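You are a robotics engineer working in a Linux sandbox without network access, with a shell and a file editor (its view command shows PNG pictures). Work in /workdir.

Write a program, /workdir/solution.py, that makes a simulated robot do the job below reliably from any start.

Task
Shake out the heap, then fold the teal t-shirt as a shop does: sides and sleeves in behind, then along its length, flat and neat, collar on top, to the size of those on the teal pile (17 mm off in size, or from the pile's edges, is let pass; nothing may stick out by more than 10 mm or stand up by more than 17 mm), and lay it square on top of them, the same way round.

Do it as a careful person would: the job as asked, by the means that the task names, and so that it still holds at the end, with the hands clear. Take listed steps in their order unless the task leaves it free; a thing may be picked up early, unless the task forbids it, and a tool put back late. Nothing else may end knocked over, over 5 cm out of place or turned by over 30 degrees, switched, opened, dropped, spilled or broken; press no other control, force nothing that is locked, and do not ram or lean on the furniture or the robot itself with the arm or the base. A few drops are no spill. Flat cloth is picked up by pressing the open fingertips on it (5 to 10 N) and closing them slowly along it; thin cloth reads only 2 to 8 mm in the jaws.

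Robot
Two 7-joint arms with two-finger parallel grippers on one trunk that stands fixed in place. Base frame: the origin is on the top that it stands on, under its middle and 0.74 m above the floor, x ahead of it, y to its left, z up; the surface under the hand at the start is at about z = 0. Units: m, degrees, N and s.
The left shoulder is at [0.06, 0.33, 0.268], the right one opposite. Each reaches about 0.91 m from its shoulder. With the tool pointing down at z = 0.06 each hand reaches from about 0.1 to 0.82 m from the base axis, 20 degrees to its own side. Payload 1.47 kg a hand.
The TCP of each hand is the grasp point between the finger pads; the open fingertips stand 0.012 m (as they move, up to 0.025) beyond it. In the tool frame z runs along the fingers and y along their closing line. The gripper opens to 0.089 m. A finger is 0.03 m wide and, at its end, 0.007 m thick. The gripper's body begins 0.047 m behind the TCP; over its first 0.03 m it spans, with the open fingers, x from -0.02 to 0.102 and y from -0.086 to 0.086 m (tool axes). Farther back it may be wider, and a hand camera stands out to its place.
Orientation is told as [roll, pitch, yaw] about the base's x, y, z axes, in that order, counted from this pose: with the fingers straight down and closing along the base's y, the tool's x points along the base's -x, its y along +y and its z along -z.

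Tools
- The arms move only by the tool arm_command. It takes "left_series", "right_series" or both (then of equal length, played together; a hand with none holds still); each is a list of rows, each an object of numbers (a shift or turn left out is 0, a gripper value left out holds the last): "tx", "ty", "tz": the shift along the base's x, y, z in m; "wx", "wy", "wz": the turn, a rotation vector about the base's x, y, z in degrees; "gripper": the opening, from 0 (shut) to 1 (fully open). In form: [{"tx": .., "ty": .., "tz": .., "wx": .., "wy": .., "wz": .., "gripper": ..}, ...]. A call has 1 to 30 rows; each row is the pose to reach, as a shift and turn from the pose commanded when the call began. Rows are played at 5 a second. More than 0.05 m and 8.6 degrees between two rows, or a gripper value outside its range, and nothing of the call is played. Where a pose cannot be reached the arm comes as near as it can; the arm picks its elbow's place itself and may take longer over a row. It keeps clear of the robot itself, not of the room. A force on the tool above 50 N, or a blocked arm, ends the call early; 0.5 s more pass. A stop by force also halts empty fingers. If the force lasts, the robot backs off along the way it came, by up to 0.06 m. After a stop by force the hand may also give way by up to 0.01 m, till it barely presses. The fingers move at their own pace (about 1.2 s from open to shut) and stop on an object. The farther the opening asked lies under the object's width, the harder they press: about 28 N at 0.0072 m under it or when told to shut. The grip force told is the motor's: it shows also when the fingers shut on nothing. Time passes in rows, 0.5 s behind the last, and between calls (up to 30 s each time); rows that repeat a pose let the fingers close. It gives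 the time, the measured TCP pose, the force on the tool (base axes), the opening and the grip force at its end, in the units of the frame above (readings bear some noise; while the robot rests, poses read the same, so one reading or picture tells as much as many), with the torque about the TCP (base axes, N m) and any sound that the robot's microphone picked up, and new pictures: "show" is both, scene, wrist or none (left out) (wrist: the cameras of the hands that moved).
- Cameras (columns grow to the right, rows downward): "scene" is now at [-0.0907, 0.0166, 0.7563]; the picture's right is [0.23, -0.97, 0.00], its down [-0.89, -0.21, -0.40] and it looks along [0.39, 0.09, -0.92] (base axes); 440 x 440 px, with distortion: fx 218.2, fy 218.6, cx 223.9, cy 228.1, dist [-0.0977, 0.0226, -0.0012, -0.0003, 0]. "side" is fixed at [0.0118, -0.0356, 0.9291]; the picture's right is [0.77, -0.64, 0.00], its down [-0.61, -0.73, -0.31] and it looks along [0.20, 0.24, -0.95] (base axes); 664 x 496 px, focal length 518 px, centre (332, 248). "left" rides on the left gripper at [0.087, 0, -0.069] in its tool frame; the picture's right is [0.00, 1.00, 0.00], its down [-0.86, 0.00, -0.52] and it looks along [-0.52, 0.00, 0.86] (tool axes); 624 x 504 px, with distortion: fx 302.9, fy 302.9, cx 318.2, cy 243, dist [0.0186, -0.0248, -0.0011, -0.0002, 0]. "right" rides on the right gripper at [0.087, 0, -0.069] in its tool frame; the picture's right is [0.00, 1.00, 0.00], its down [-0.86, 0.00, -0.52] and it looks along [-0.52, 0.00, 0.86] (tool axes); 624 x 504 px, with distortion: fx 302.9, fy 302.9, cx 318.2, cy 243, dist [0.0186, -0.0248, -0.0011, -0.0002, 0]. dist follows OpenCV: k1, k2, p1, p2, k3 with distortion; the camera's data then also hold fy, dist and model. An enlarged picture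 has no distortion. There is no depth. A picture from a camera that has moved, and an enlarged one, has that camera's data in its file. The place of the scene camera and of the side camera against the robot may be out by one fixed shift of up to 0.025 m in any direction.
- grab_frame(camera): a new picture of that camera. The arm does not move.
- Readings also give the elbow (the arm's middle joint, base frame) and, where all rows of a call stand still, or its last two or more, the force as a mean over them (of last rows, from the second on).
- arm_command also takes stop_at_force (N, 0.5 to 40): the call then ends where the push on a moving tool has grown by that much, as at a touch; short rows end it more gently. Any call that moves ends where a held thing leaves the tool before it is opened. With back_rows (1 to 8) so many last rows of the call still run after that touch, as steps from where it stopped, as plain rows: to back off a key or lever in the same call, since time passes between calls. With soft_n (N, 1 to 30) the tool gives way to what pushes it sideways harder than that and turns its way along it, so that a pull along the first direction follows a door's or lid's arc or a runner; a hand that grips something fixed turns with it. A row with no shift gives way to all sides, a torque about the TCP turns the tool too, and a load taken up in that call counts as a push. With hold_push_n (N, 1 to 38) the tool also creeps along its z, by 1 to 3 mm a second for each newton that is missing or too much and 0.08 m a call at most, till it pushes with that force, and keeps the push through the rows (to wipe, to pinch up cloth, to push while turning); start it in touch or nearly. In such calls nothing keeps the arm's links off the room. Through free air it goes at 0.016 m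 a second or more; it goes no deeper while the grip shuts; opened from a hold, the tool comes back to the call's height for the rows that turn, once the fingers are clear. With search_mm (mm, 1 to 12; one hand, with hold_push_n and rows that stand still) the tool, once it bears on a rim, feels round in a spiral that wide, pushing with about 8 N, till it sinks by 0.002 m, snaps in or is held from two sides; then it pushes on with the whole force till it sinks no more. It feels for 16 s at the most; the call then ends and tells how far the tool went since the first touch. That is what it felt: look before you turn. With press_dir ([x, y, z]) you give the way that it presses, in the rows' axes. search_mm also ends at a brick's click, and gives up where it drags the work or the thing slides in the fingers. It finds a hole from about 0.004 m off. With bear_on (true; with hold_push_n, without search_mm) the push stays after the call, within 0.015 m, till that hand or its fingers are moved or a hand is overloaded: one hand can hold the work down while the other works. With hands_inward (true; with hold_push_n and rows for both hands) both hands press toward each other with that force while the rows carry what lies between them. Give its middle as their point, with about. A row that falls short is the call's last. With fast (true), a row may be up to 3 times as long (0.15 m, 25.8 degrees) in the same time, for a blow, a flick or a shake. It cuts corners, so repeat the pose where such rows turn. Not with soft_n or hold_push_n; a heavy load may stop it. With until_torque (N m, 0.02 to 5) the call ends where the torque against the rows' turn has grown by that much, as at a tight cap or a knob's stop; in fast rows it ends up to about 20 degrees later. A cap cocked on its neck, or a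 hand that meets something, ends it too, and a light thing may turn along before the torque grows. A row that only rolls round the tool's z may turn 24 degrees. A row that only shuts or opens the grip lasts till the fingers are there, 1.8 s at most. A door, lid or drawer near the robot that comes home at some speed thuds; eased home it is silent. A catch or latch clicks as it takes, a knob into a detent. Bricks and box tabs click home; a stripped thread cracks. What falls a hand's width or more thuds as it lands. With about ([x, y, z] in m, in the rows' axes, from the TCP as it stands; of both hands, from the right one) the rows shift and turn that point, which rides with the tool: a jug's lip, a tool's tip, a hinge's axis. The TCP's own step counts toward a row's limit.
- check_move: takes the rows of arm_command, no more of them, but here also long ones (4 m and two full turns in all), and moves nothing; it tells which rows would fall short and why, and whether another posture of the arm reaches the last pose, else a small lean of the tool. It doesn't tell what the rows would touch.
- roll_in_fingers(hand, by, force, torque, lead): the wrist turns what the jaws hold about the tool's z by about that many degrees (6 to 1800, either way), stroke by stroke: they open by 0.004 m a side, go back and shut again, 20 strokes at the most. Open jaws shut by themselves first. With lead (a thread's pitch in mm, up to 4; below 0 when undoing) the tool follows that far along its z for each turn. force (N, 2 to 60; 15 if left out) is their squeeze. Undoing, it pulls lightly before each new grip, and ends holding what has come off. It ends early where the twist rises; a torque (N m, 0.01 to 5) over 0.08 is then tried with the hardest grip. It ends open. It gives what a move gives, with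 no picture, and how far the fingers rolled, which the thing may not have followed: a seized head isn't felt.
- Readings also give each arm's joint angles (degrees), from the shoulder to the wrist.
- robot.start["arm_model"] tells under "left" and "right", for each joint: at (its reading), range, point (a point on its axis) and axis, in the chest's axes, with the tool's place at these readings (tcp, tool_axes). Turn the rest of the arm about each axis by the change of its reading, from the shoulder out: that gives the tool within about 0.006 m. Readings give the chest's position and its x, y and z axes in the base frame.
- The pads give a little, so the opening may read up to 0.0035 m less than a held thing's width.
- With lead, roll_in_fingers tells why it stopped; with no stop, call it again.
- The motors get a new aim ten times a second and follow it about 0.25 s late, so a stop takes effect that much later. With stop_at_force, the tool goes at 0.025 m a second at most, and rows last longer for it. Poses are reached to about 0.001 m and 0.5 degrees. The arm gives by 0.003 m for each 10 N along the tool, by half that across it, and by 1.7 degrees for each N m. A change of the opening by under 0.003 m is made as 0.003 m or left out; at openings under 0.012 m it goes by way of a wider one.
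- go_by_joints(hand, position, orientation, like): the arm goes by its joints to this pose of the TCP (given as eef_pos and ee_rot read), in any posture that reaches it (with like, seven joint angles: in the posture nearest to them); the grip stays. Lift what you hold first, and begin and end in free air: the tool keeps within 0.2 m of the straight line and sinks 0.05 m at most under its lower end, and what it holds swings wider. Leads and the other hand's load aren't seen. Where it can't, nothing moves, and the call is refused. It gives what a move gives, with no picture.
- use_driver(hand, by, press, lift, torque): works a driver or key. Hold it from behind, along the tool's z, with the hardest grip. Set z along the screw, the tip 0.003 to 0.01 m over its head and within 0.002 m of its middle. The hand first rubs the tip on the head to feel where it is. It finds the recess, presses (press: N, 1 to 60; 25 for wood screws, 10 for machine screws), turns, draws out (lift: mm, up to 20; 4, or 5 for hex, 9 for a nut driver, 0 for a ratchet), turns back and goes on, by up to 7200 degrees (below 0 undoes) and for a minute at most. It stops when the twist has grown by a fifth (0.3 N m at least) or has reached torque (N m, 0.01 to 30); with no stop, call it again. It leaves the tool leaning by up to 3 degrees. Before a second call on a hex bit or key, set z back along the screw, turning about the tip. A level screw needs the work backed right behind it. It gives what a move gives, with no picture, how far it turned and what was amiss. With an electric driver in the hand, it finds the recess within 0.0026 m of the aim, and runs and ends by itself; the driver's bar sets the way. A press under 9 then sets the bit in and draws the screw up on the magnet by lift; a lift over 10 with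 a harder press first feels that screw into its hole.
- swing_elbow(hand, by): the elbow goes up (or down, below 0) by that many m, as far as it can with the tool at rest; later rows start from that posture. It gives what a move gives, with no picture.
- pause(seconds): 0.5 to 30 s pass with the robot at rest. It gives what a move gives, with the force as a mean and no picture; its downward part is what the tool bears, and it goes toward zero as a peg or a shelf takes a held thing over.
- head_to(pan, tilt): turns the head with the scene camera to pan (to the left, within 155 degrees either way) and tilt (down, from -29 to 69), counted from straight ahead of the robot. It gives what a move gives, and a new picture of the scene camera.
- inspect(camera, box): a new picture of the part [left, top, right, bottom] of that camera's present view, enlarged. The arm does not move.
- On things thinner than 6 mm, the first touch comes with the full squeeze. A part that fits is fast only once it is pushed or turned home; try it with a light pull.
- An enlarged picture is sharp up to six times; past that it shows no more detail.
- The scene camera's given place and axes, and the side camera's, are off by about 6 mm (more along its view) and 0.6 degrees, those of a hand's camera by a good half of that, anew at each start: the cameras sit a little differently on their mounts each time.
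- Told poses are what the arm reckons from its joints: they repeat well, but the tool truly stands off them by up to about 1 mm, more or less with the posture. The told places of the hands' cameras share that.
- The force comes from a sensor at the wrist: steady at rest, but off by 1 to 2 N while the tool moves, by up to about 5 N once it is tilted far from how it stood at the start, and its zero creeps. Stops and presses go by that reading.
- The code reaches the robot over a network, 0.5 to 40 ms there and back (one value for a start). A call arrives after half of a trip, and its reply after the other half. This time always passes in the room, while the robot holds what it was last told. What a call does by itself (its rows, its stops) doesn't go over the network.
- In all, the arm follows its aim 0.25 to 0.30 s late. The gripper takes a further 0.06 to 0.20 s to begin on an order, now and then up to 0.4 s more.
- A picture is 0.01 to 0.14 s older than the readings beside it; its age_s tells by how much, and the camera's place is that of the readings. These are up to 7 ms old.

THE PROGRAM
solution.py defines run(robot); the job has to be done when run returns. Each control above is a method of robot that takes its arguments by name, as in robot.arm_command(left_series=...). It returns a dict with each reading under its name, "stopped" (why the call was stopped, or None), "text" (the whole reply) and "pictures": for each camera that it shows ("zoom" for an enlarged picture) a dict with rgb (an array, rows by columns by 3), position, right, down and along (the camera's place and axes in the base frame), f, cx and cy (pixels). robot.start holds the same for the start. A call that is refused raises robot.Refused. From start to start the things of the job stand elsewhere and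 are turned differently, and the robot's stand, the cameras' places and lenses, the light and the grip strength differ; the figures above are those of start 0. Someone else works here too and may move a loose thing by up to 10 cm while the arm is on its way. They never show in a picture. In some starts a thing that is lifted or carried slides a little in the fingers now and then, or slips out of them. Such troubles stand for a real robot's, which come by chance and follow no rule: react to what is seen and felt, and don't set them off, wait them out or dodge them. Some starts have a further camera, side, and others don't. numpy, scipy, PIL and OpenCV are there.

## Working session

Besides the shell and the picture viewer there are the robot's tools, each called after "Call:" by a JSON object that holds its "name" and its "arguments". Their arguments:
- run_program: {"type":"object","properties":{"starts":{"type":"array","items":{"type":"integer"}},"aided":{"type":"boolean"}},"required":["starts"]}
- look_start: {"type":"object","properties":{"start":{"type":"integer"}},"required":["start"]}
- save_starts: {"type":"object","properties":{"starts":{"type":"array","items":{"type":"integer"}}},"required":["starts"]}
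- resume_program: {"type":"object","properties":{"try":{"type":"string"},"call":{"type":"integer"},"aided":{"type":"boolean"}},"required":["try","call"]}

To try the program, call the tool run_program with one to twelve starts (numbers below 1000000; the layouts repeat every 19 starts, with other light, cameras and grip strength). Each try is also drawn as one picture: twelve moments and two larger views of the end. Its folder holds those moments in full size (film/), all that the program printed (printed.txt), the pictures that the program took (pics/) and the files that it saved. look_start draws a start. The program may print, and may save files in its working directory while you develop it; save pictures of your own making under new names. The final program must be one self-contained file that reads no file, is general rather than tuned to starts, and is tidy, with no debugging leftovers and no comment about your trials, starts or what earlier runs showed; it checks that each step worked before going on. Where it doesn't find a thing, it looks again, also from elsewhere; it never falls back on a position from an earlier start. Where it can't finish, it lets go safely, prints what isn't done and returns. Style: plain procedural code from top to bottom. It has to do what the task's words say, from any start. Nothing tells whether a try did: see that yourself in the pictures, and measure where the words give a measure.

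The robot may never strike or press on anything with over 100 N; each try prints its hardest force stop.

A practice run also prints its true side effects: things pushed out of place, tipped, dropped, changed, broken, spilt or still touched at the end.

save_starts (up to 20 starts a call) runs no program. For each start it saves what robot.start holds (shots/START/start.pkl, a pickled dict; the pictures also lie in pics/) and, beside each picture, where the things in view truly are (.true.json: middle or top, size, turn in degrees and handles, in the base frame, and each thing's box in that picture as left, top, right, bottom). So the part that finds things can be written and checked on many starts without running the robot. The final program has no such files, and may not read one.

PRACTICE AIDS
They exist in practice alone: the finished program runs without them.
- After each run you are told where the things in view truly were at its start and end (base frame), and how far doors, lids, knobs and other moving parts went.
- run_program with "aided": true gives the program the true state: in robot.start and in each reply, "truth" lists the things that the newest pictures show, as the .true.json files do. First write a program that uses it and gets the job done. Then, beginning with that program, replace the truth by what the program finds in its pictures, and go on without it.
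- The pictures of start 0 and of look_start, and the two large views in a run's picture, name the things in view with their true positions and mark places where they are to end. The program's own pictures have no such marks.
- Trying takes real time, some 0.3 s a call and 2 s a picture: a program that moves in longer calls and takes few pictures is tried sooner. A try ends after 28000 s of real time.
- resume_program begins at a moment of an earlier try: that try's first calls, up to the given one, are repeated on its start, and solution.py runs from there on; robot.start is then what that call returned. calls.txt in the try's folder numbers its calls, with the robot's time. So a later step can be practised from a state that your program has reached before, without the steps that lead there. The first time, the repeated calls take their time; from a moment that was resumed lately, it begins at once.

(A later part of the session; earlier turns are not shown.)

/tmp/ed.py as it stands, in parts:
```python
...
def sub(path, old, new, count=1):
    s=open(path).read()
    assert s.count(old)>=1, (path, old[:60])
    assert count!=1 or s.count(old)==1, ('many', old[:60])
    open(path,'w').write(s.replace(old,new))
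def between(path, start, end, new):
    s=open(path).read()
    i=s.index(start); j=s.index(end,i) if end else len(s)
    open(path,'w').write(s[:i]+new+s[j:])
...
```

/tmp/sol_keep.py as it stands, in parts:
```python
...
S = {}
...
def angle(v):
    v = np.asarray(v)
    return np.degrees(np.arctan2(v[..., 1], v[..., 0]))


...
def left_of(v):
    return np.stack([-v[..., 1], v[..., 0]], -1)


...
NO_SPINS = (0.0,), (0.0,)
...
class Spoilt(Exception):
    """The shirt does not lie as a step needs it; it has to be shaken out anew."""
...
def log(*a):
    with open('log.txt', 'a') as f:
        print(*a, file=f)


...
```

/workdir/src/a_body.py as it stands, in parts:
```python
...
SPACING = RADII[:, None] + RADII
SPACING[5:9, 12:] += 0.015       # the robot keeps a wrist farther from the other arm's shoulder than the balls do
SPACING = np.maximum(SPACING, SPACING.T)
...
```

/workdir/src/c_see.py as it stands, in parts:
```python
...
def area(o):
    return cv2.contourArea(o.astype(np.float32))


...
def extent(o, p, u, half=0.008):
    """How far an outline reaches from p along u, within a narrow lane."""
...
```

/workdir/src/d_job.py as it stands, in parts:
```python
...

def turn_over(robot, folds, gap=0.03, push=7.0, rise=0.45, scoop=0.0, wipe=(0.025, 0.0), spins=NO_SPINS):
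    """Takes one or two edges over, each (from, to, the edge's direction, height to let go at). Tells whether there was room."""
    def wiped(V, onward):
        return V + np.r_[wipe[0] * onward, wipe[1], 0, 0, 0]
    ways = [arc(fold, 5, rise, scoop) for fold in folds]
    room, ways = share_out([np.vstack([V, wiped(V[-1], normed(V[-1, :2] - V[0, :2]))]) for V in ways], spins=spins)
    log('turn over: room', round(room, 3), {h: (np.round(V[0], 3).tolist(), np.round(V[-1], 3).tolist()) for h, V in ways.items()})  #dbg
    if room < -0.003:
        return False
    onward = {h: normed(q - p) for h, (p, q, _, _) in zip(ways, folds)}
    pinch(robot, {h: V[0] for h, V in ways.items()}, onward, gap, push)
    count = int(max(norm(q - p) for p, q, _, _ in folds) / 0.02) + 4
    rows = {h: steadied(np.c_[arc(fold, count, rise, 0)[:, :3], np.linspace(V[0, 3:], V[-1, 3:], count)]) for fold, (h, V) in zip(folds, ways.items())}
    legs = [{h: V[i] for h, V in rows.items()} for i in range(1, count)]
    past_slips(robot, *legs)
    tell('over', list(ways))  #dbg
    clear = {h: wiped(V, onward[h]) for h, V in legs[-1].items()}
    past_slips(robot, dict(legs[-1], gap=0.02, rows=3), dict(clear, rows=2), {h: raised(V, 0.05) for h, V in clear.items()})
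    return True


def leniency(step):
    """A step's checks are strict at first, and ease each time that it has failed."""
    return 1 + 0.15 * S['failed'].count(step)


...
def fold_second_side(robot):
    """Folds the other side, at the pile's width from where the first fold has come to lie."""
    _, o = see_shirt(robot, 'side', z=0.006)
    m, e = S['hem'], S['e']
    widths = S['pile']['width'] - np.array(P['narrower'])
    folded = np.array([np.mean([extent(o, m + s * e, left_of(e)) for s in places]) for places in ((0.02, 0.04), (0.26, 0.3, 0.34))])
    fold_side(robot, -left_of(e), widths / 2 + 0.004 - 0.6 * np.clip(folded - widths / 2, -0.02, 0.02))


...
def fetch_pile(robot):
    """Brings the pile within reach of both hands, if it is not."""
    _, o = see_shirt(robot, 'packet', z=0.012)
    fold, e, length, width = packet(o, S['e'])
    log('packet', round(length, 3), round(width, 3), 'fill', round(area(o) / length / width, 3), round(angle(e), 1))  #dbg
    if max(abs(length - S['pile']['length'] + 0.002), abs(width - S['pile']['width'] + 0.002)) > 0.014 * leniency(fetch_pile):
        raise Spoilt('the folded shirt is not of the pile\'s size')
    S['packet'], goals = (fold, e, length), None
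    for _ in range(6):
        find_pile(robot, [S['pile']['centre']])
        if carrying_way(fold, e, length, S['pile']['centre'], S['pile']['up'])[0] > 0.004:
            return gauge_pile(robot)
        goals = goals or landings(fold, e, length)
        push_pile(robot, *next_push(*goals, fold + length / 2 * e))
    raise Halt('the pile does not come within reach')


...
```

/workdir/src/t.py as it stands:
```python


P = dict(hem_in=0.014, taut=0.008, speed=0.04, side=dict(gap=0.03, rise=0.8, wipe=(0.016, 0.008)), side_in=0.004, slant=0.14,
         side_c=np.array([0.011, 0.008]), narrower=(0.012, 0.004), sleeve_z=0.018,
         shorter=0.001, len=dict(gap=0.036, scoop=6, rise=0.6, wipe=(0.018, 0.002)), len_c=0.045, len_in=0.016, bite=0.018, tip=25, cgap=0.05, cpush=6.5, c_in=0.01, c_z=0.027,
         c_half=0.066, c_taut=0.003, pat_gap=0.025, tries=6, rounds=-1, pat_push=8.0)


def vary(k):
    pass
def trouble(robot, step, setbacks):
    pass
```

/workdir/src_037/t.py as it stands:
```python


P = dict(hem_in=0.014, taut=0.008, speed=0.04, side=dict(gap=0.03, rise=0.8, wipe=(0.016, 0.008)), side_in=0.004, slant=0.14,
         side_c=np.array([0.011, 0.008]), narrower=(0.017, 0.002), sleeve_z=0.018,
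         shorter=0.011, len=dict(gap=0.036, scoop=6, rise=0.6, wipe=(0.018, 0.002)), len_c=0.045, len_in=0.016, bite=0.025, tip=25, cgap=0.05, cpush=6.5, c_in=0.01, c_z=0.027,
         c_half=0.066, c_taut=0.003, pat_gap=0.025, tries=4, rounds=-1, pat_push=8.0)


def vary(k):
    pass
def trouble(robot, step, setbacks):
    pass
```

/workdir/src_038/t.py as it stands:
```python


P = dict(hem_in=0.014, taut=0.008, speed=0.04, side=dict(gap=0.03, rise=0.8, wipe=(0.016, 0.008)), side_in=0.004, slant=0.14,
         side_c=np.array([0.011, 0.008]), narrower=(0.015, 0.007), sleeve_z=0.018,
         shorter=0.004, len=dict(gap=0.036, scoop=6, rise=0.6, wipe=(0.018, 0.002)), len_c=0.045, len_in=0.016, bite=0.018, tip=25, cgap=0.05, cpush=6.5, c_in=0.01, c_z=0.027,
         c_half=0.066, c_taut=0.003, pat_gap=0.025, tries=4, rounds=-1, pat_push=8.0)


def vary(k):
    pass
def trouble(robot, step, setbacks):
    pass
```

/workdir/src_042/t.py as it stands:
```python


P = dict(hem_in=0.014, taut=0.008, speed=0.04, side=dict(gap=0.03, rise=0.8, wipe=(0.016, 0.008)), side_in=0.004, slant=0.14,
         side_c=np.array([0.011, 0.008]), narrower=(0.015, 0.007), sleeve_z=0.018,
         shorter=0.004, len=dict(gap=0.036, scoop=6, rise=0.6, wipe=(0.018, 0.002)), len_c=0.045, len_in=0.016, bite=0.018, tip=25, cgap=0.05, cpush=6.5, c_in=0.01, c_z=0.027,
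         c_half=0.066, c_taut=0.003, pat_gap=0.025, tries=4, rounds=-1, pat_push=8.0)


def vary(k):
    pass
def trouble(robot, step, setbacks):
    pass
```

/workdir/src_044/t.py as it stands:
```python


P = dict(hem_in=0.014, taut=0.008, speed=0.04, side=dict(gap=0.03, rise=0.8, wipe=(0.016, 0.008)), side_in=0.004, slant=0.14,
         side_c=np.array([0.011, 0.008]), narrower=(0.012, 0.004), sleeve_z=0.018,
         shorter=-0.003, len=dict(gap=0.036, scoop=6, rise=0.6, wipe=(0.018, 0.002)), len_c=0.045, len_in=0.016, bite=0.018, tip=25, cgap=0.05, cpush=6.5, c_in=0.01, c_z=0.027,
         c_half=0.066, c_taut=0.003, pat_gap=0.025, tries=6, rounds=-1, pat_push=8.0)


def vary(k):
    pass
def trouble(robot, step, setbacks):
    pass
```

View /tmp/a.png

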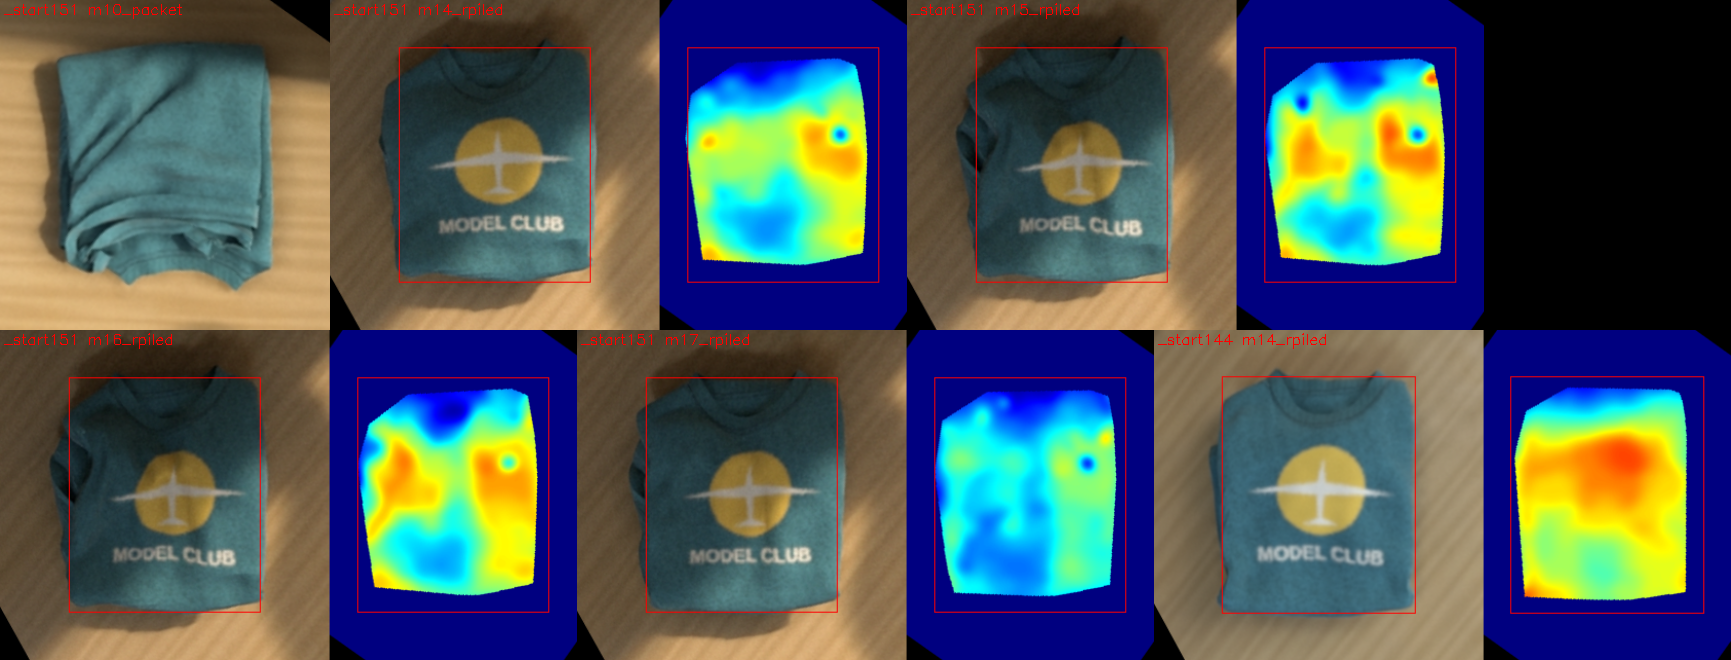

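```bash
cd /workdir; cp -r src src_047; python3 - <<'E'
exec(open('/tmp/ed.py').read())
sub(A,"SPACING[5:9, 12:] += 0.015 ","SPACING[5:9, 12:] += 0.022 ")
sub(D,"def turn_over(robot, folds, gap=0.03, push=7.0, rise=0.45, scoop=0.0, wipe=(0.025, 0.0), spins=NO_SPINS):","def turn_over(robot, folds, gap, rise, wipe, scoop=0.0, least=0.0014, spins=NO_SPINS):")
sub(D,"onward, gap, push)","onward, gap, least=least)")
sub('src/t.py',"len=dict(gap=0.036, scoop=6,","len=dict(gap=0.036, scoop=6, least=0.0026,")
sub('src/t.py',"shorter=0.001","shorter=0.002")
sub(D,"widths / 2 + 0.004 - 0.6","widths / 2 + 0.0025 - 0.6")
between(D,"    log('packet', round(length","    S['packet'], goals","""    slant = abs(np.subtract(*(extent(o, fold + 0.03 * e + t * left_of(e), -e) for t in (0.06, -0.06))))
    log('packet', round(length, 3), round(width, 3), 'fill', round(area(o) / length / width, 3), 'slant', round(slant, 3), round(angle(e), 1))  #dbg
    if max(abs(length - S['pile']['length'] + 0.005) / 0.011, abs(width - S['pile']['width'] + 0.005) / 0.011, slant / 0.0085) > leniency(fetch_pile):
        raise Spoilt('the folded shirt is not square or not of the pile\\'s size')
""")
E
sh mk.sh; grep -h '^gauged' runs/04[47]_*/log.txt | sed -E "s/.*'length': ([0-9.]+), 'width': ([0-9.]+), 'top': ([0-9.]+).*/\1 \2 \3/" | python3 -c "
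import sys,numpy as np
a=np.loadtxt(sys.stdin); print(a.mean(0),a.std(0),a.min(0),a.max(0))"
(python3 dev/e5.py 0 3 5 6 9 10 11 > /tmp/o1 &  python3 dev/e5.py 12 13 14 15 16 17 18 1 2 4 7 8 > /tmp/o2; wait); cat /tmp/o1 /tmp/o2 | cut -c1-130 | paste - - - - | tr -s ' ' | sed 's/push left room//g; s/fingers \[[^]]*\]//g' | cut -c1-220
```

```text
[0.22902083 0.18597917 0.03322917] [0.00196309 0.00170159 0.00091832] [0.226 0.182 0.03 ] [0.236 0.19  0.036]
0 [0.129 0.545] -15	  0.023 risk 0.0276 [0.454 0.245] -45  [-25. 9.]	  0.029 risk 0.0047 [0.129 0.545] -15  [-180. 7.]	 carry 0.011 35 astray 0.000 8.7s 1.8s
3 [0.089 0.508] -5	  0.013 risk 0.0467 [0.489 0.208] -60  [-25. 3.]	  0.009 risk 0.0096 [0.089 0.528] -10  [-180. 16.]	 carry 0.007 29 astray 0.021 7.8s 1.0s
5 [0.044 0.517] 0	  0.009 risk 0.0425 [0.519 0.192] -75  [-0. 12.]	  0.022 risk 0.009 [0.054 0.527] 0  [-180. 17.]	 carry 0.010 26 astray 0.014 7.4s 1.0s
6 [0.094 0.557] -8	  0.026 risk 0.0301 [0.469 0.257] -45  [-25. 9.]	  0.013 risk 0.0045 [0.094 0.557] -8  [-180. 8.]	 carry 0.009 30 astray 0.000 8.5s 1.4s
9 [0.147 0.539] 19	  0.018 risk 0.0249 [0.447 0.289] -15  [-65. 18.]	  0.044 risk 0.0115 [0.157 0.559] 24  [135. 18.]	 carry 0.025 43 astray 0.024 10.3s 1.3s
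10 [0.14 0.526] -6	  0.01 risk 0.0342 [0.515 0.201] -75  [-0. 16.]	  0.04 risk 0.0032 [0.14 0.526] -6  [-180. 14.]	 carry 0.009 37 astray 0.000 9.6s 0.9s
11 [0.098 0.528] -27	  0.01 risk 0.0471 via [0.458 0.318] -57  [-0. 8.]	  0.06 risk 0.0314 [0.448 0.228] -45  [-65. 13.]	  0.01 risk 0.011 [0.118 0.548] -27  [-180. 12.]
 carry 0.013 32 astray 0.028 8.9s 1.9s	12 [0.135 0.53 ] 0	  0.024 risk 0.0285 [0.485 0.23 ] -60  [-25. 11.]	  0.036 risk 0.0036 [0.135 0.53 ] 0  [-180. 9.]
 carry 0.010 40 astray 0.000 9.9s 1.2s	13 [0.097 0.555] 16	  0.015 risk 0.0286 [0.472 0.255] -30  [-45. 20.]	  0.013 risk 0.0096 [0.107 0.575] 16  [135. 13.]
 carry 0.021 39 astray 0.022 9.2s 1.1s	14 [0.134 0.551] -4	  0.013 risk 0.0252 [0.459 0.301] -15  [-45. 14.]	  0.01 risk 0.0107 [0.154 0.561] 1  [135. 16.]
 carry 0.024 40 astray 0.024 9.4s 1.2s	15 [0.132 0.504] 6	  0.008 risk 0.0368 [0.482 0.229] -60  [-25. 12.]	  0.038 risk 0.0108 [0.132 0.524] -4  [-180. 12.]
 carry 0.009 30 astray 0.025 8.0s 1.3s	16 [0.104 0.534] 31	  0.018 risk 0.0357 [0.479 0.259] -30  [-65. 18.]	  0.022 risk 0.017 [0.104 0.564] 26  [135. 15.]
 carry 0.023 38 astray 0.031 9.3s 1.1s	17 [0.198 0.565] 2	  0.016 risk 0.013 [0.373 0.29 ] -15  [-65. 13.]	  0.035 risk 0.0018 [0.198 0.565] 2  [135. 12.]
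 carry 0.019 39 astray 0.000 9.8s 1.0s	18 [0.119 0.527] -28	  0.011 risk 0.0356 [0.519 0.202] -75  [-0. 8.]	  0.012 risk 0.005 [0.119 0.527] -28  [-180. 8.]
 carry 0.009 38 astray 0.000 9.7s 0.9s	1 [ 0.264 -0.012] 154	 carry 0.024 None astray 0.000 0.4s 0.0s	2 [ 0.222 -0.096] 149
 carry 0.025 None astray 0.000 0.5s 0.0s	4 [ 0.273 -0.025] 145	 carry 0.024 None astray 0.000 0.4s 0.0s	7 [ 0.219 -0.092] 155
 carry 0.025 None astray 0.000 0.4s 0.0s	8 [ 0.258 -0.039] 120	 carry 0.014 None astray 0.000 0.4s 0.0s	
```

```bash
cd /workdir && wc -l src/*.py solution.py && cat src/t.py && cat src/x_debug.py | head -80 && cat mk.sh
```

```text
   229 src/a_body.py
   352 src/b_motion.py
   251 src/c_see.py
  1118 src/d_job.py
    12 src/t.py
    38 src/t_back.py
    60 src/t_flap.py
    38 src/t_ik.py
    12 src/t_plain.py
    63 src/t_push.py
    36 src/t_push2.py
    50 src/t_trouble.py
   108 src/x_debug.py
   229 src/x_first.py
    65 src/x_see.py
  2070 solution.py
  4731 total


P = dict(hem_in=0.014, taut=0.008, speed=0.04, side=dict(gap=0.03, rise=0.8, wipe=(0.016, 0.008)), side_in=0.004, slant=0.14,
         side_c=np.array([0.011, 0.008]), narrower=(0.012, 0.004), sleeve_z=0.018,
         shorter=0.002, len=dict(gap=0.036, scoop=6, least=0.0026, rise=0.6, wipe=(0.018, 0.002)), len_c=0.045, len_in=0.016, bite=0.018, tip=25, cgap=0.05, cpush=6.5, c_in=0.01, c_z=0.027,
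         c_half=0.066, c_taut=0.003, pat_gap=0.025, tries=6, rounds=-1, pat_push=8.0)


def vary(k):
    pass
def trouble(robot, step, setbacks):
    pass


import time, traceback


def log(*a):
    with open('log.txt', 'a') as f:
        print(*a, file=f)


def remark(r):
    keys = ('time', 'left_', 'right_', 'chest', 'head pan', 'pictures')
    x = ' / '.join(l for l in r['text'].split('\n') if not l.startswith(keys) and 'joints allow' not in l and 'so far' not in l)
    if x:
        log('   >>', r['time'], x[:300], [(r[h + '_elbow'], r[h + '_eef_pos']) for h in HANDS] if r['stopped'] else '')


def tell(tag, hands=HANDS):
    r = S['last']
    log(tag, 't', r['time'], *[
        f"| {h[0]} {np.round(r[h+'_eef_pos'],3).tolist()} F{r[h+'_wrist_force'][2]} gap {r[h+'_finger_gap']} q{[int(a) for a in r[h+'_joint angles']]}" for h in hands])


def truth(r):
    for t in r.get('truth', []) or []:
        if t['name'].startswith('folded') and t['centre'][2] > 0.02:
            log('    truth pile', t['centre'], t['yaw'])
            S.setdefault('T', {})['pile'] = t
        if t['name'] == 'teal t-shirt':
            S.setdefault('T', {})['tee'] = t
            log('    truth', {k: v for k, v in t.items() if k not in ('name', 'box', 'own_corners')})


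def save(name, im):
    S['n'] = S.get('n', 0) + 1
    cv2.imwrite('m%02d_%s.png' % (S['n'], name), np.clip(im, 0, 255).astype('u1'))


def upright(im):
    return np.ascontiguousarray(np.swapaxes(im, 0, 1)[::-1, ::-1])


def keep(name, pic, o, z):
    G = grid(middle(o), 0.15, 0.001) if name == 'packet' else grid(middle(o), 0.3, 0.002)
    save(name, upright(sample(pic, pic['rgb'], G, z)[..., ::-1]))


def keep_relief(name, pics, G, H, low):
    rgb = sample(pics[0], pics[0]['rgb'], G, low + 0.02)
    col = cv2.applyColorMap(np.clip((H - low) / 0.05 * 255, 0, 255).astype('u1'), cv2.COLORMAP_JET)
    found = patches(sample(pics[0], tealness(pics[0]), G, low + 0.015) > 0.06, G)
    if found:
        inside = filled(found[0], G)
        col[~inside] //= 4
        core = ~grown(~inside, 21)
        log('relief', name, 'median %.3f p95 %.3f p99.5 %.3f' % tuple(np.percentile(H[core] - low, [50, 95, 99.5])))
    if name != 'piled':
        save('r' + name, np.hstack([upright(rgb[..., ::-1])[20:-20, 20:-20], upright(col)[20:-20, 20:-20]]))


def outline(pic, G, H):
    p = S['pile']
    a = np.arange(-0.16, 0.1601, 0.001)
    Q = p['centre'] - a[:, None, None] * p['up'] - a[None, :, None] * left_of(p['up'])
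    M = ((Q - G[0, 0]) / 0.001).astype('f4')
    rgb = np.ascontiguousarray(sample(pic, pic['rgb'], Q, p['top'] + 0.02)[..., ::-1].clip(0, 255).astype('u1'))
    col = cv2.applyColorMap(np.clip((H - 0.006) / 0.05 * 255, 0, 255).astype('u1'), cv2.COLORMAP_JET)
    col = cv2.remap(col, M[..., 0], M[..., 1], cv2.INTER_LINEAR)
    box = np.array([[x * p['width'] / 2, y * p['length'] / 2] for x, y in ((1, 1), (1, -1), (-1, -1), (-1, 1))])
    for im in (rgb, col):
        cv2.polylines(im, [np.round(160 - 1000 * box).astype('i4')], True, (0, 0, 255), 1)
    save('rpiled', np.hstack([rgb, col[:, 40:-40]]))


def measure(robot, final=False):
    """Logs the true place of the shirt against the true pile."""
    if 'truth' not in robot.start or not S['piled']:
        return
    T = S.setdefault('T', {})
    if final:
cat src/a_body.py src/b_motion.py src/c_see.py src/d_job.py src/x_debug.py src/${1:-t}.py > solution.py
```

```bash
cd /workdir && cat src/d_job.py | head -420
```

```text
# ---------------------------------------------------------------- looking about
def picture(robot, h, calibrate=False):
    reply = robot.grab_frame(camera=h)
    truth(reply)  #dbg
    pic = reply['pictures'][h]
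    if calibrate and opening(h) > FULL - 0.001:
        note_mount(h, pic)
    return dict(pic, position=pic['position'] + measured(h)[1] @ S['mount'][h])


def look_from_above(robot, points, height, hands=HANDS, sway=0.0):
    h, V = viewpoint(points, height, hands, sway)
    travel(robot, {h: V, OTHER[h]: resting(OTHER[h])} if len(hands) == 2 else {h: V}, FULL)
    return (h, V), picture(robot, h, calibrate=True)


def turn_head(robot, target):
    d = np.asarray(target) - S['head']
    reply = robot.head_to(pan=float(angle(d)), tilt=float(min(np.degrees(np.arctan2(-d[2], norm(d[:2]))), 66.0)))
    return take_reading(reply)['pictures']['scene']


def on_table(p, walls_only=False):
    """How far places lie inside the table's edges, or only inside its walls."""
    return np.min([offset - p @ normal for normal, offset, wall in S['edges'] if wall or not walls_only] + [0.95 - norm(p - [0.06, 0.0])], 0)


def off_pile(p):
    """How far places lie outside the pile."""
    if not S['pile']:
        return np.ones(np.shape(p)[:-1])
    pile = S['pile']
    return np.maximum(np.abs((p - pile['centre']) @ pile['up']) - pile['length'] / 2,
                      np.abs((p - pile['centre']) @ left_of(pile['up'])) - pile['width'] / 2)


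def off_clutter(p):
    """How far places lie from the other things on the table."""
    cells = np.clip(np.round((p - ROOM[0, 0]) / 0.01).astype(int), 0, len(ROOM) - 1)
    return S['clutter'][cells[..., 1], cells[..., 0]]


def obstacles(p):
    """How far places lie from the table's edges, the robot and the other things."""
    gaps = [offset - p @ normal - (0.035 if wall else 0.0) for normal, offset, wall in S['edges']]
    gaps += [norm(p - base) - 0.085 for base in BASE.values()] + [norm(p - [0.02, 0.0]) - 0.11]
    return np.min(gaps + [off_clutter(p) - 0.02], 0)


def clearance(p):
    """How far places lie from all that the spread shirt has to keep off."""
    return np.minimum(obstacles(p), off_pile(p) - 0.02)


def teal_patches(pic, G, z):
    return patches(opened((sample(pic, tealness(pic), G, z) > 0.06) & (on_table(G) > -0.06) & (off_pile(G) > 0.012), 3), G)


def head_search(robot):
    """Rough place of the loose shirt, from the head."""
    travel(robot, {h: resting(h) for h in HANDS}, FULL)
    for a in (0, 50, -50):
        pic = turn_head(robot, np.r_[0.4 * unit(a), 0])
        found = patches((sample(pic, tealness(pic), ROOM, 0.02) > 0.06) & (on_table(ROOM) > -0.05) & (off_pile(ROOM) > 0.05), ROOM)
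        if found:
            return widened(found[0], 0.04)
    raise Spoilt('the shirt is nowhere to be seen')


def widened(o, by):
    return o + by * normed(o - middle(o))


def see_shirt(robot, name='', z=0.003):
    """A picture of the whole shirt from above, and its outline."""
    if S['seen'] is None:
        for attempt in range(4):
            _, pic = look_from_above(robot, S['shirt'], np.clip(0.3 + 0.45 * np.ptp(S['shirt'], axis=0).max(), 0.4, 0.53))
            G = grid(middle(S['shirt']), 0.45, 0.002)
            found = teal_patches(pic, G, z)
            if not found:
                S['shirt'] = head_search(robot)
                continue
            o = found[0]
            keep(name, pic, o, z)  #dbg
            cut = filled(o, G) & grown(sample(pic, past_fingers(pic), G, z) < 0.5, 3)
            S['shirt'], S['seen'] = np.vstack([o] + [ring(p, 0.06) for p in G[cut][::10]]), (pic, o)
            if not cut.any() or attempt > 1:
                break
    if S['seen'] is None:
        raise Spoilt('the shirt is nowhere to be seen')
    return S['seen']


def relief(robot, view, centre, low, high, name=''):
    """Two pictures from either side of a viewpoint, a grid over a place and the heights there."""
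    h, V = view
    aside = np.r_[0.035 * unit(V[3] + 90), 0, 0, 0, 0]
    if norm((V + aside - S['aim'][h])[:2]) > norm((V - aside - S['aim'][h])[:2]):
        aside = -aside
    travel(robot, {h: V + aside, OTHER[h]: resting(OTHER[h])}, FULL)
    pics = [picture(robot, h)]
    glide(robot, {h: S['aim'][h] - 2 * aside}, {h: S['aim'][h] - 2 * aside})
    pics.append(picture(robot, h))
    G = grid(centre, 0.18, 0.001)
    H = heights(pics, G, low - 0.006, high)
    keep_relief(name, pics, G, H, low)  #dbg
    return pics, G, H


ROUNDING = 0.0095       # by how much a folded shirt's rounded edges make it look smaller than it is


def pile_in(pic, near, top):
    """The pile's place, direction and size, if it shows in this picture."""
    G = grid(near, 0.4, 0.002)
    found = patches(opened((sample(pic, tealness(pic), G, top - 0.005) > 0.06) & (on_table(G) > -0.06), 3), G, 0.025)
    found = [piece for o in found for piece in (pieces(o, G) if area(o) > 0.06 else [o])]
    for o in sorted(found, key=lambda o: norm(middle(o) - near)):
        pose = print_pose(pic, o, top)
        if pose and area(o) < 0.06 and area(o) > 0.85 * np.prod(cv2.minAreaRect(o.astype(np.float32))[1]):
            disc, up = pose
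            up = up * np.sign(up @ S['pile']['up'] if S['pile'] else extent(o, disc, up, 0.05) - extent(o, disc, -up, 0.05))
            if S['piled']:
                up = unit(straightest(o, angle(up), 15))
            back, left, right = (extent(o, disc, u, 0.05) for u in (-up, left_of(up), -left_of(up)))
            front, flank = ((o - disc) @ up).max(), 0.05 * abs((pic['position'][:2] - disc) @ left_of(up))
            return dict(centre=disc + (front - back) / 2 * up + (left - right) / 2 * left_of(up), up=up,
                        length=front + back + ROUNDING, width=left + right - flank + ROUNDING)


def note_clutter(view):
    """Adds the things that a view shows on the table, apart from the teal ones, to the map of distances from them."""
    table = view['seen'] & (on_table(ROOM) > 0.04)
    teal = np.any([filled(hull(o), ROOM) for o in patches(view['teal'], ROOM, 0.001)] + [view['teal']], 0)
    if (table & ~teal).sum() > 300:
        clutter = opened(table & ~teal & (view['warm'] > np.median(view['warm'][table & ~teal]) + 0.6), 4)
        S['clutter'] = np.minimum(S['clutter'], cells_from(clutter) * 0.01)
        log('clutter', clutter.sum(), *((ROOM[clutter].min(0), ROOM[clutter].max(0)) if clutter.any() else ())) if clutter.any() else 0  #dbg


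PILE_TOP = 0.04       # till it is measured


def find_pile(robot, guesses, unseen=None):
    """Looks at the likely places, then at the parts of the table not yet seen, till the pile is found."""
    guesses, unseen = list(guesses), on_table(ROOM) > 0.08 if unseen is None else unseen
    for _ in range(6):
        target = guesses.pop(0) if guesses else ROOM[np.unravel_index(blur(unseen, 9).argmax(), unseen.shape)]
        stand, pic = look_from_above(robot, ring(target, 0.16), 0.4, sway=0.035)
        view = top_view(pic, past_fingers(pic) & past_robot(pic))
        note_clutter(view)
        unseen = unseen & ~view['seen'] & (norm(ROOM - target) > 0.1)
        save('search', pic['rgb'][::2, ::2, ::-1])  #dbg
        pile = pile_in(pic, target, S['pile'].get('top', PILE_TOP) + 0.025 * S['piled'])
        if pile:
            log('pile', {k: np.round(v, 3).tolist() for k, v in pile.items()}, round(angle(pile['up']), 1))  #dbg
            S['pile'] = dict(S['pile'] or dict(pile, top=PILE_TOP), centre=pile['centre'], up=pile['up'], view=stand)
            S['pushed'] = False
            return pile
        guesses += [middle(o) for o in patches(view['teal'] & (on_table(ROOM) > 0), ROOM, 0.008)
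                    if min(norm(middle(o) - p) for p in [target] + guesses) > 0.05 and norm(middle(o) - middle(S['shirt'])) > 0.15]
    raise Halt('the pile is nowhere to be seen')


def gauge_pile(robot):
    """Measures the pile's height, and with it its place and size anew."""
    pile = S['pile']
    pics, G, H = relief(robot, pile['view'], pile['centre'], 0.0, 0.09, 'pile')
    pile['top'] = float(np.median(H[norm(G - pile['centre']) < 0.07]))
    seen = [pile_in(pic, pile['centre'], pile['top']) or pile for pic in pics]
    pile.update({key: np.mean([one[key] for one in seen], 0) for key in ('centre', 'up', 'length', 'width')})
    log('gauged', {k: np.round(v, 3).tolist() for k, v in pile.items() if k != 'view'}, round(angle(pile['up']), 1))  #dbg


def survey(robot):
    """Finds the table's edges, the heap, the pile and the other things."""
    pics = robot.start['pictures']
    S['head'] = np.array(pics['scene']['position'])
    for h in HANDS:
        note_mount(h, pics[h])
    heads = [pics['scene']] + [turn_head(robot, np.r_[0.3 * unit(a), 0]) for a in (65, -40)]
    heads = [top_view(pic, past_robot(pic)) for pic in heads]
    hands = [top_view(pics[h], past_robot(pics[h]) & past_fingers(pics[h])) for h in HANDS]
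    for h in HANDS[::-1]:
        jump(robot, h, raised(resting(h), 0.12))
    for h in HANDS:
        pic = picture(robot, h, calibrate=True)
        hands.append(top_view(pic, past_robot(pic) & past_fingers(pic)))
    S['edges'] = table_edges(heads, hands, np.array([0.25, 0.1]))
    inside = on_table(ROOM) > 0
    anywhere = patches(np.any([v['teal'] for v in heads + hands], 0) & inside, ROOM, 0.0015)
    teal = patches(heads[0]['teal'] & inside, ROOM, 0.0015) or anywhere
    if not teal:
        raise Spoilt('no teal cloth is to be seen')
    loose = middle(min(teal, key=lambda o: np.sum(filled(o, ROOM) & ~heads[0]['teal']) > 25))
    S['shirt'], S['clutter'] = ring(loose, 0.16), np.ones(ROOM.shape[:2])
    for view in heads + hands[2:]:
        note_clutter(view)
    log('shirt', np.round(loose, 2), [(np.round(middle(o), 2), round(area(o), 3)) for o in anywhere])  #dbg
    seen = np.any([v['seen'] for v in heads + hands], 0)
    unseen = (on_table(ROOM) > 0.08) & ~seen & (np.min([norm(ROOM - p) for p in (*BASE.values(), [0, 0])], 0) > 0.14)
    find_pile(robot, [middle(o) for o in anywhere if norm(middle(o) - loose) > 0.15 and area(o) > 0.012], unseen)
    gauge_pile(robot)


# ---------------------------------------------------------------- shaking out
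BODY_WIDTH, BODY_LENGTH, OPEN_AREA = 0.32, 0.43, 0.137
SHOULDER_LENGTH = 0.406       # from the hem, 0.09 m beside the middle
FOOTPRINT = np.array([(s, side * t) for side in (1, -1) for s, t in ((-0.22, 0.0), (-0.22, 0.08), (-0.22, 0.16), (-0.15, 0.16), (-0.08, 0.16), (0.0, 0.165),
                                                                     (0.07, 0.2), (0.125, 0.2), (0.17, 0.13), (0.215, 0.05))])
HIGH = 0.37
# Places along the spread shirt and heights of the hands as they lay it by its sleeves, and by its hem.
BY_SLEEVES = ((-0.1, 0.355), (-0.2, 0.35), (-0.18, 0.30), (-0.075, 0.18), (0.045, 0.04), (0.11, 0.006))
BY_HEM = ((-0.17, 0.08), (-0.05, 0.3), (0.08, 0.45), (0.23, 0.445), (0.19, 0.40), (0.06, 0.25), (-0.1, 0.06), (-0.2, 0.006))


def footprint(centre, e):
    return centre + FOOTPRINT[:, :1] * e + FOOTPRINT[:, 1:] * left_of(e)


def working_room(centre, e):
    """How much room (below 0) the hands lack to lay the shirt out at this place and make its folds there."""
    d = left_of(e)
    def room(folds, spins):
        ways = [arc((centre + s0 * e + t0 * d, centre + s1 * e + t1 * d, along, 0.01), 3, 0.5, 0) for s0, t0, s1, t1, along in folds]
        return max(share_out(ways, 12, spins)[0], -0.03)
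    needed = [room([(-0.228, t, 0.17, t, d) for t in (0.072, -0.072)], NO_SPINS) + 0.004]
    needed += [room([(0.1, side * 0.2, 0.1, -side * 0.01, e), (-0.2, side * 0.155, -0.2, side * 0.04, e)], CORNER_SPINS) for side in (1, -1)]
    for half, stroke in ((0.235, BY_SLEEVES[1::2]), (0.145, BY_HEM[3::2])):
        needed += [min(slack(h, V), norm(V[:2] - BASE[h]) - 0.14) for s, z in stroke for h, V in holding([(centre + s * e, z)], S['sign'] * e, half)[0].items()]
    log('   place', np.round(centre, 2), round(angle(e)), np.round(needed, 3)) if P.get('v') else 0  #dbg
    return min(min(needed) - 0.016, 0)


def work_place():
    """Middle and direction for the spread shirt. It is turned over on its way to the pile, so its collar points against the pile's."""
    S['sign'] = -1 if S['pile']['up'][0] > 0 else 1
    C = ROOM[(on_table(ROOM) > 0.15) & (ROOM[..., 0] > 0.25)]
    options = []
    for a in np.arange(-40.0, 41.0, 10.0):
        e, across = S['sign'] * unit(a), unit(a + 90)
        reach = np.array([norm(C + s * e + side * 0.07 * across - BASE[h]) for s in (-0.21, 0.2) for h, side in zip(HANDS, (1, -1))])
        sides = np.max([np.min([np.maximum(norm(C + 0.1 * e + 0.2 * side * across - BASE[h]), norm(C - 0.2 * e + 0.15 * side * across - BASE[OTHER[h]]))
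                                for h in HANDS], 0) for side in (1, -1)], 0)
        clear = np.minimum(*(clearance(C[:, None] + k * footprint(0, e)).min(1) for k in (1, 0.5)))
        score = (np.minimum(clear, 0.015) + 0.2 * np.minimum(reach.min(0) - 0.28, 0) - 0.15 * np.maximum(np.maximum(reach.max(0), sides), 0.74)
                 - 2e-4 * abs(a) - 3e-4 * max(abs(wrap(angle(-e) - angle(S['pile']['up']))) - 35, 0))
        for _ in range(4):
            k = np.argmax(score + 0.01 * clear - 0.02 * reach.max(0))
            options.append((score[k], C[k], e))
            score[norm(C - C[k]) < 0.016] = -1
    best = None
    for bound, centre, e in sorted(options, key=lambda option: -option[0])[:14]:
        if best is None or bound > best[0] + 0.002:
            score = bound + working_room(centre, e)
            best = (score, centre, e) if best is None or score > best[0] else best
    log('work place', np.round(best[1], 3), round(angle(best[2])), round(best[0], 3))  #dbg
    return best[1:]


def shaking_place():
    """Where the shirt is held up: over the work place, and turned so that the head sees one of its faces."""
    centre, e = S['place']
    view = angle(centre - S['head'][:2])
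    return centre, unit(np.clip(angle(S['sign'] * e), view - 25, view + 25))


def end_of(o, tip, toward):
    """A place to pinch at a tip of the cloth, and the way inward from it."""
    q = o[norm(o - tip) < 0.035].mean(0)
    inward = normed(toward - q)
    return q + 0.006 * inward, inward


SPINS = (0.0, 30.0, -30.0, 60.0, -60.0)
CORNER_SPINS = (0.0,), (0.0, 25.0, -25.0, 50.0, -50.0)


def end_stance(q, inward):
    return np.array([[q[0], q[1], 0.002, angle(inward), 0, 0]])


def reach_ends(ends, orders=(HANDS, HANDS[::-1])):
    """The room and the stances for taking two ends of the cloth at once and lifting them."""
    options = []
    for order in orders:
        room, ways = share_out([end_stance(*end) for end in ends], spins=(SPINS, SPINS), orders=[order])
        grips = {h: V[0] for h, V in ways.items()}
        options.append((min(room, room_along(lifting(grips)[0]) + 0.012) if room > 0 else room, grips))
    return max(options, key=lambda option: option[0])


def pinch_ends(robot, ends, orders=(HANDS, HANDS[::-1]), least=0.005):
    """Takes two ends of the cloth at once, if there is room for that."""
    room, grips = reach_ends(ends, orders)
    log('both ends: room', round(room, 3), {h: np.round(V, 2).tolist() for h, V in grips.items()})  #dbg
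    if room > least:
        pinch(robot, grips, {h: inward for h, (_, inward) in zip(grips, ends)}, 0.03, push=6.0)
    return room > least


def draw_out(robot, ends):
    """Takes one end with one hand and draws the cloth out in a line, then takes the end that trails with the other. Tells whether there was room."""
    centre, ahead = shaking_place()
    options = []
    for (h, side), ((end, inward), (other, _)) in itertools.product(zip(HANDS, (1, -1)), (ends, ends[::-1])):
        V, room, _ = (best[0] for best in postures(h, end_stance(end, inward), 1, SPINS))
        u = unit(angle(end - other) + np.arange(-40.0, 41.0, 5.0))
        goals, tails = other + 0.5 * u, other + 0.18 * u
        rooms = np.min([clearance(other + k * u) + 0.08 - 0.2 * k for k in (0.25, 0.4, 0.5)] + [norm(goals - base) - 0.3 for base in BASE.values()]
                       + [0.72 - norm(tails - BASE[OTHER[h]]), 0.65 - norm(goals - BASE[h]), 0.1 * side * u[:, 1]], 0)
        k = np.argmax(np.minimum(rooms, 0.04) + 0.03 * u @ u[8])
        across = side * left_of(ahead)
        aloft = [np.r_[end, 0.3], np.r_[centre - 0.15 * across, 0.38], np.r_[centre - 0.02 * across, 0.25], np.r_[centre + 0.24 * across, 0.06]]
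        for bound, way, cam, behind in ((rooms[k], [np.r_[goals[k], 0.06]], V[0, 3], goals[k] + 0.3 * normed(end - goals[k])),
                                        (0.01 - 1e-3 * norm(end - BASE[h]), aloft, np.clip(V[0, 3], -60, 60), centre - 0.16 * across)):
            way = [V[0], raised(V[0], 0.035) - np.r_[0.03 * inward, 0, 0, 0, 0], *free_way(h, through(way, 0.09), cam)]
            free = room_along([{h: W, OTHER[h]: resting(OTHER[h])} for W in way]) + 0.008
            options.append((min(room, bound, free), h, way, inward, behind))
    room, h, way, inward, behind = max(options, key=lambda option: option[0])
    goal, second = way[-1][:2], OTHER[h]
    log('draw', h, np.round(goal, 3), round(room, 3), len(way))  #dbg
    if room < 0:
        return False
    travel(robot, {h: raised(way[0], HOVER), second: resting(second)}, 0.03)
    pinch(robot, {h: way[0]}, {h: inward}, 0.03, push=5.5)
    glide(robot, *[{h: W} for W in way[1:]])
    _, pic = look_from_above(robot, ring(behind, 0.17), 0.42, [second])
    found = teal_patches(pic, grid(behind, 0.4, 0.002), 0.003)
    if not found or opening(h) < 0.001:
        raise Halt('the shirt slipped from the hand')
    o = found[0]
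    keep('dragged', pic, o, 0.003)  #dbg
    q, inward = end_of(o, o[norm(o - goal).argmax()], goal)
    V, rooms, costs = postures(second, end_stance(q, inward), 25, SPINS)
    rooms = np.minimum(rooms, apart(limbs(second, V[:, 0])[0], limbs(h, S['aim'][h])[0]))
    if rooms.max() < 0.005:
        raise Halt('the trailing end is out of reach')
    pinch(robot, {second: V[np.argmax(rooms - costs), 0]}, {second: inward}, 0.03, push=5.5)
    return True


def sleeve_directions(o):
    """If an outline is that of the open shirt, the two directions in which its sleeves lie farthest. It may fit loosely if it lies as expected."""
    centre = ROOM[filled(o, ROOM)].mean(0)
    misfits = {a: np.mean([abs(depth_in(o, p)) for p in footprint(centre, unit(a))]) for a in range(0, 360, 10)}
    e = unit(min(misfits, key=misfits.get))
    log('misfit', round(min(misfits.values()), 3), round(angle(e)))  #dbg
    expected = any(u @ e > 0.93 for u in S['likely'])
    return [0.3 * e + left_of(e), 0.3 * e - left_of(e)] if min(misfits.values()) < (0.036 if expected else 0.018) else []


def take_heap(robot):
    """Takes two ends of the cloth: its sleeves if they show, else the end that lies farthest in the likely direction, or those farthest apart."""
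    _, o = see_shirt(robot, 'heap')
    free = o[off_pile(o) > 0.04]
    if not len(free):
        raise Spoilt('the shirt lies too near to the pile')
    def ends_at(*tips):
        return [end_of(o, tip, middle(o)) for tip in (*tips, free[norm(free - tips[0]).argmax()])[:2]]
    tips = [free[(free @ u).argmax()] for u in sleeve_directions(o) or S['likely']] or [free[norm(free[:, None] - free).max(1).argmax()]]
    S['likely'] = []
    if not (pinch_ends(robot, ends_at(*tips)) or draw_out(robot, ends_at(*tips)) or draw_out(robot, ends_at(free[norm(free - S['place'][0]).argmin()]))):
        raise Spoilt('the shirt is out of reach')


def lay_aside(robot, h):
    """Draws what hangs from a hand out in a line over the work place, and lets go of it."""
    grip(robot, [OTHER[h]], 0.04)
    past_slips(robot, {OTHER[h]: raised(S['aim'][OTHER[h]], 0.01)})
    travel(robot, {OTHER[h]: resting(OTHER[h])}, FULL)
    centre, ahead = shaking_place()
    options = []
    for u in unit(np.arange(0.0, 360.0, 30.0)):
        way = free_way(h, through([S['aim'][h][:3], np.r_[S['aim'][h][:2], 0.33], np.r_[centre - 0.2 * u, 0.36], np.r_[centre + 0.22 * u, 0.02]], 0.07))[1:]
        way[:, 3] += np.linspace(S['aim'][h][3] - way[0, 3], 0, len(way))
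        room = room_along([{h: V, OTHER[h]: S['aim'][OTHER[h]]} for V in way])
        clear = clearance(centre + np.outer([-0.25, 0, 0.25], u)).min()
        options.append((min(room, 0.02) + 0.3 * min(clear, 0.05) - 0.008 * abs(u @ ahead) - 2e-4 * len(way), way, u))
    _, way, u = max(options, key=lambda option: option[0])
    log('lay aside', h, round(angle(u)), round(_, 3))  #dbg
    S['shirt'] = np.vstack([ring(centre + k * u, 0.1) for k in (-0.2, 0.17)])
    past_slips(robot, *[{h: V} for V in way])
    grip(robot, [h], 0.04)


def holding(marks, ahead, half, cams=(None, None), spacing=0.04):
    """Legs for both hands, side by side, through marks (place, height)."""
    points = through([np.r_[p, z] for p, z in marks], spacing)
    ways = [free_way(h, points + np.r_[side * half * left_of(ahead), 0], cam) for h, side, cam in zip(HANDS, (1, -1), cams)]
    return [dict(zip(HANDS, pair)) for pair in zip(*ways)]


def lifting(grips):
    """Legs that bring both hands from their grips to holding the shirt up, their half distance and their cameras' directions there."""
    centre, ahead = shaking_place()
    turn = wrap(angle(left_of(ahead)) - angle(grips['left'] - grips['right']))
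    cams = []
    for h, side in zip(HANDS, (1, -1)):
        az = angle(centre + side * 0.2 * left_of(ahead) - BASE[h])
        cams.append(az + np.clip(grips[h][3] + turn - az, -100, 100))
    half = np.clip(norm(grips['left'][:2] - grips['right'][:2]) / 2 - 0.015, 0.11, 0.19)
    return [{h: raised(grips[h], 0.05) for h in HANDS}] + holding([(centre, 0.25), (centre, HIGH)], ahead, half, cams, 0.2), half, cams


def lettering(rgb, G):
    """How plainly pale lettering shows under the disc, in an upright view of the hanging shirt (G: sideways, downward)."""
    r, g, b = blur(rgb, 0.8).transpose(2, 0, 1)
    found = patches(opened(tealness(dict(rgb=rgb)) > 0.025, 5), G)
    if not found:
        return 0.0
    o = found[0]
    top = np.mean([o[np.argmin(o[:, 1] + 3 * np.abs(o[:, 0] - t)), 1] for t in (-0.1, 0.1)])
    inside = filled(hull(o), G) & (np.abs(G[..., 0]) < 0.1) & (np.abs(G[..., 1] - top - 0.08) < 0.075)
    disc = opened(inside & (r > 1.4 * b) & (r > 1.3 * np.median(r[inside])), 7)
    x, bottom = (np.median(G[disc][:, 0]), G[disc][:, 1].max()) if disc.any() else (0.0, top + 0.02)
    bright, pale = (cv2.morphologyEx(image, cv2.MORPH_TOPHAT, np.ones((17, 1), np.uint8)) for image in (np.log(r + 5), 3 * r / (g + 5)))
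```

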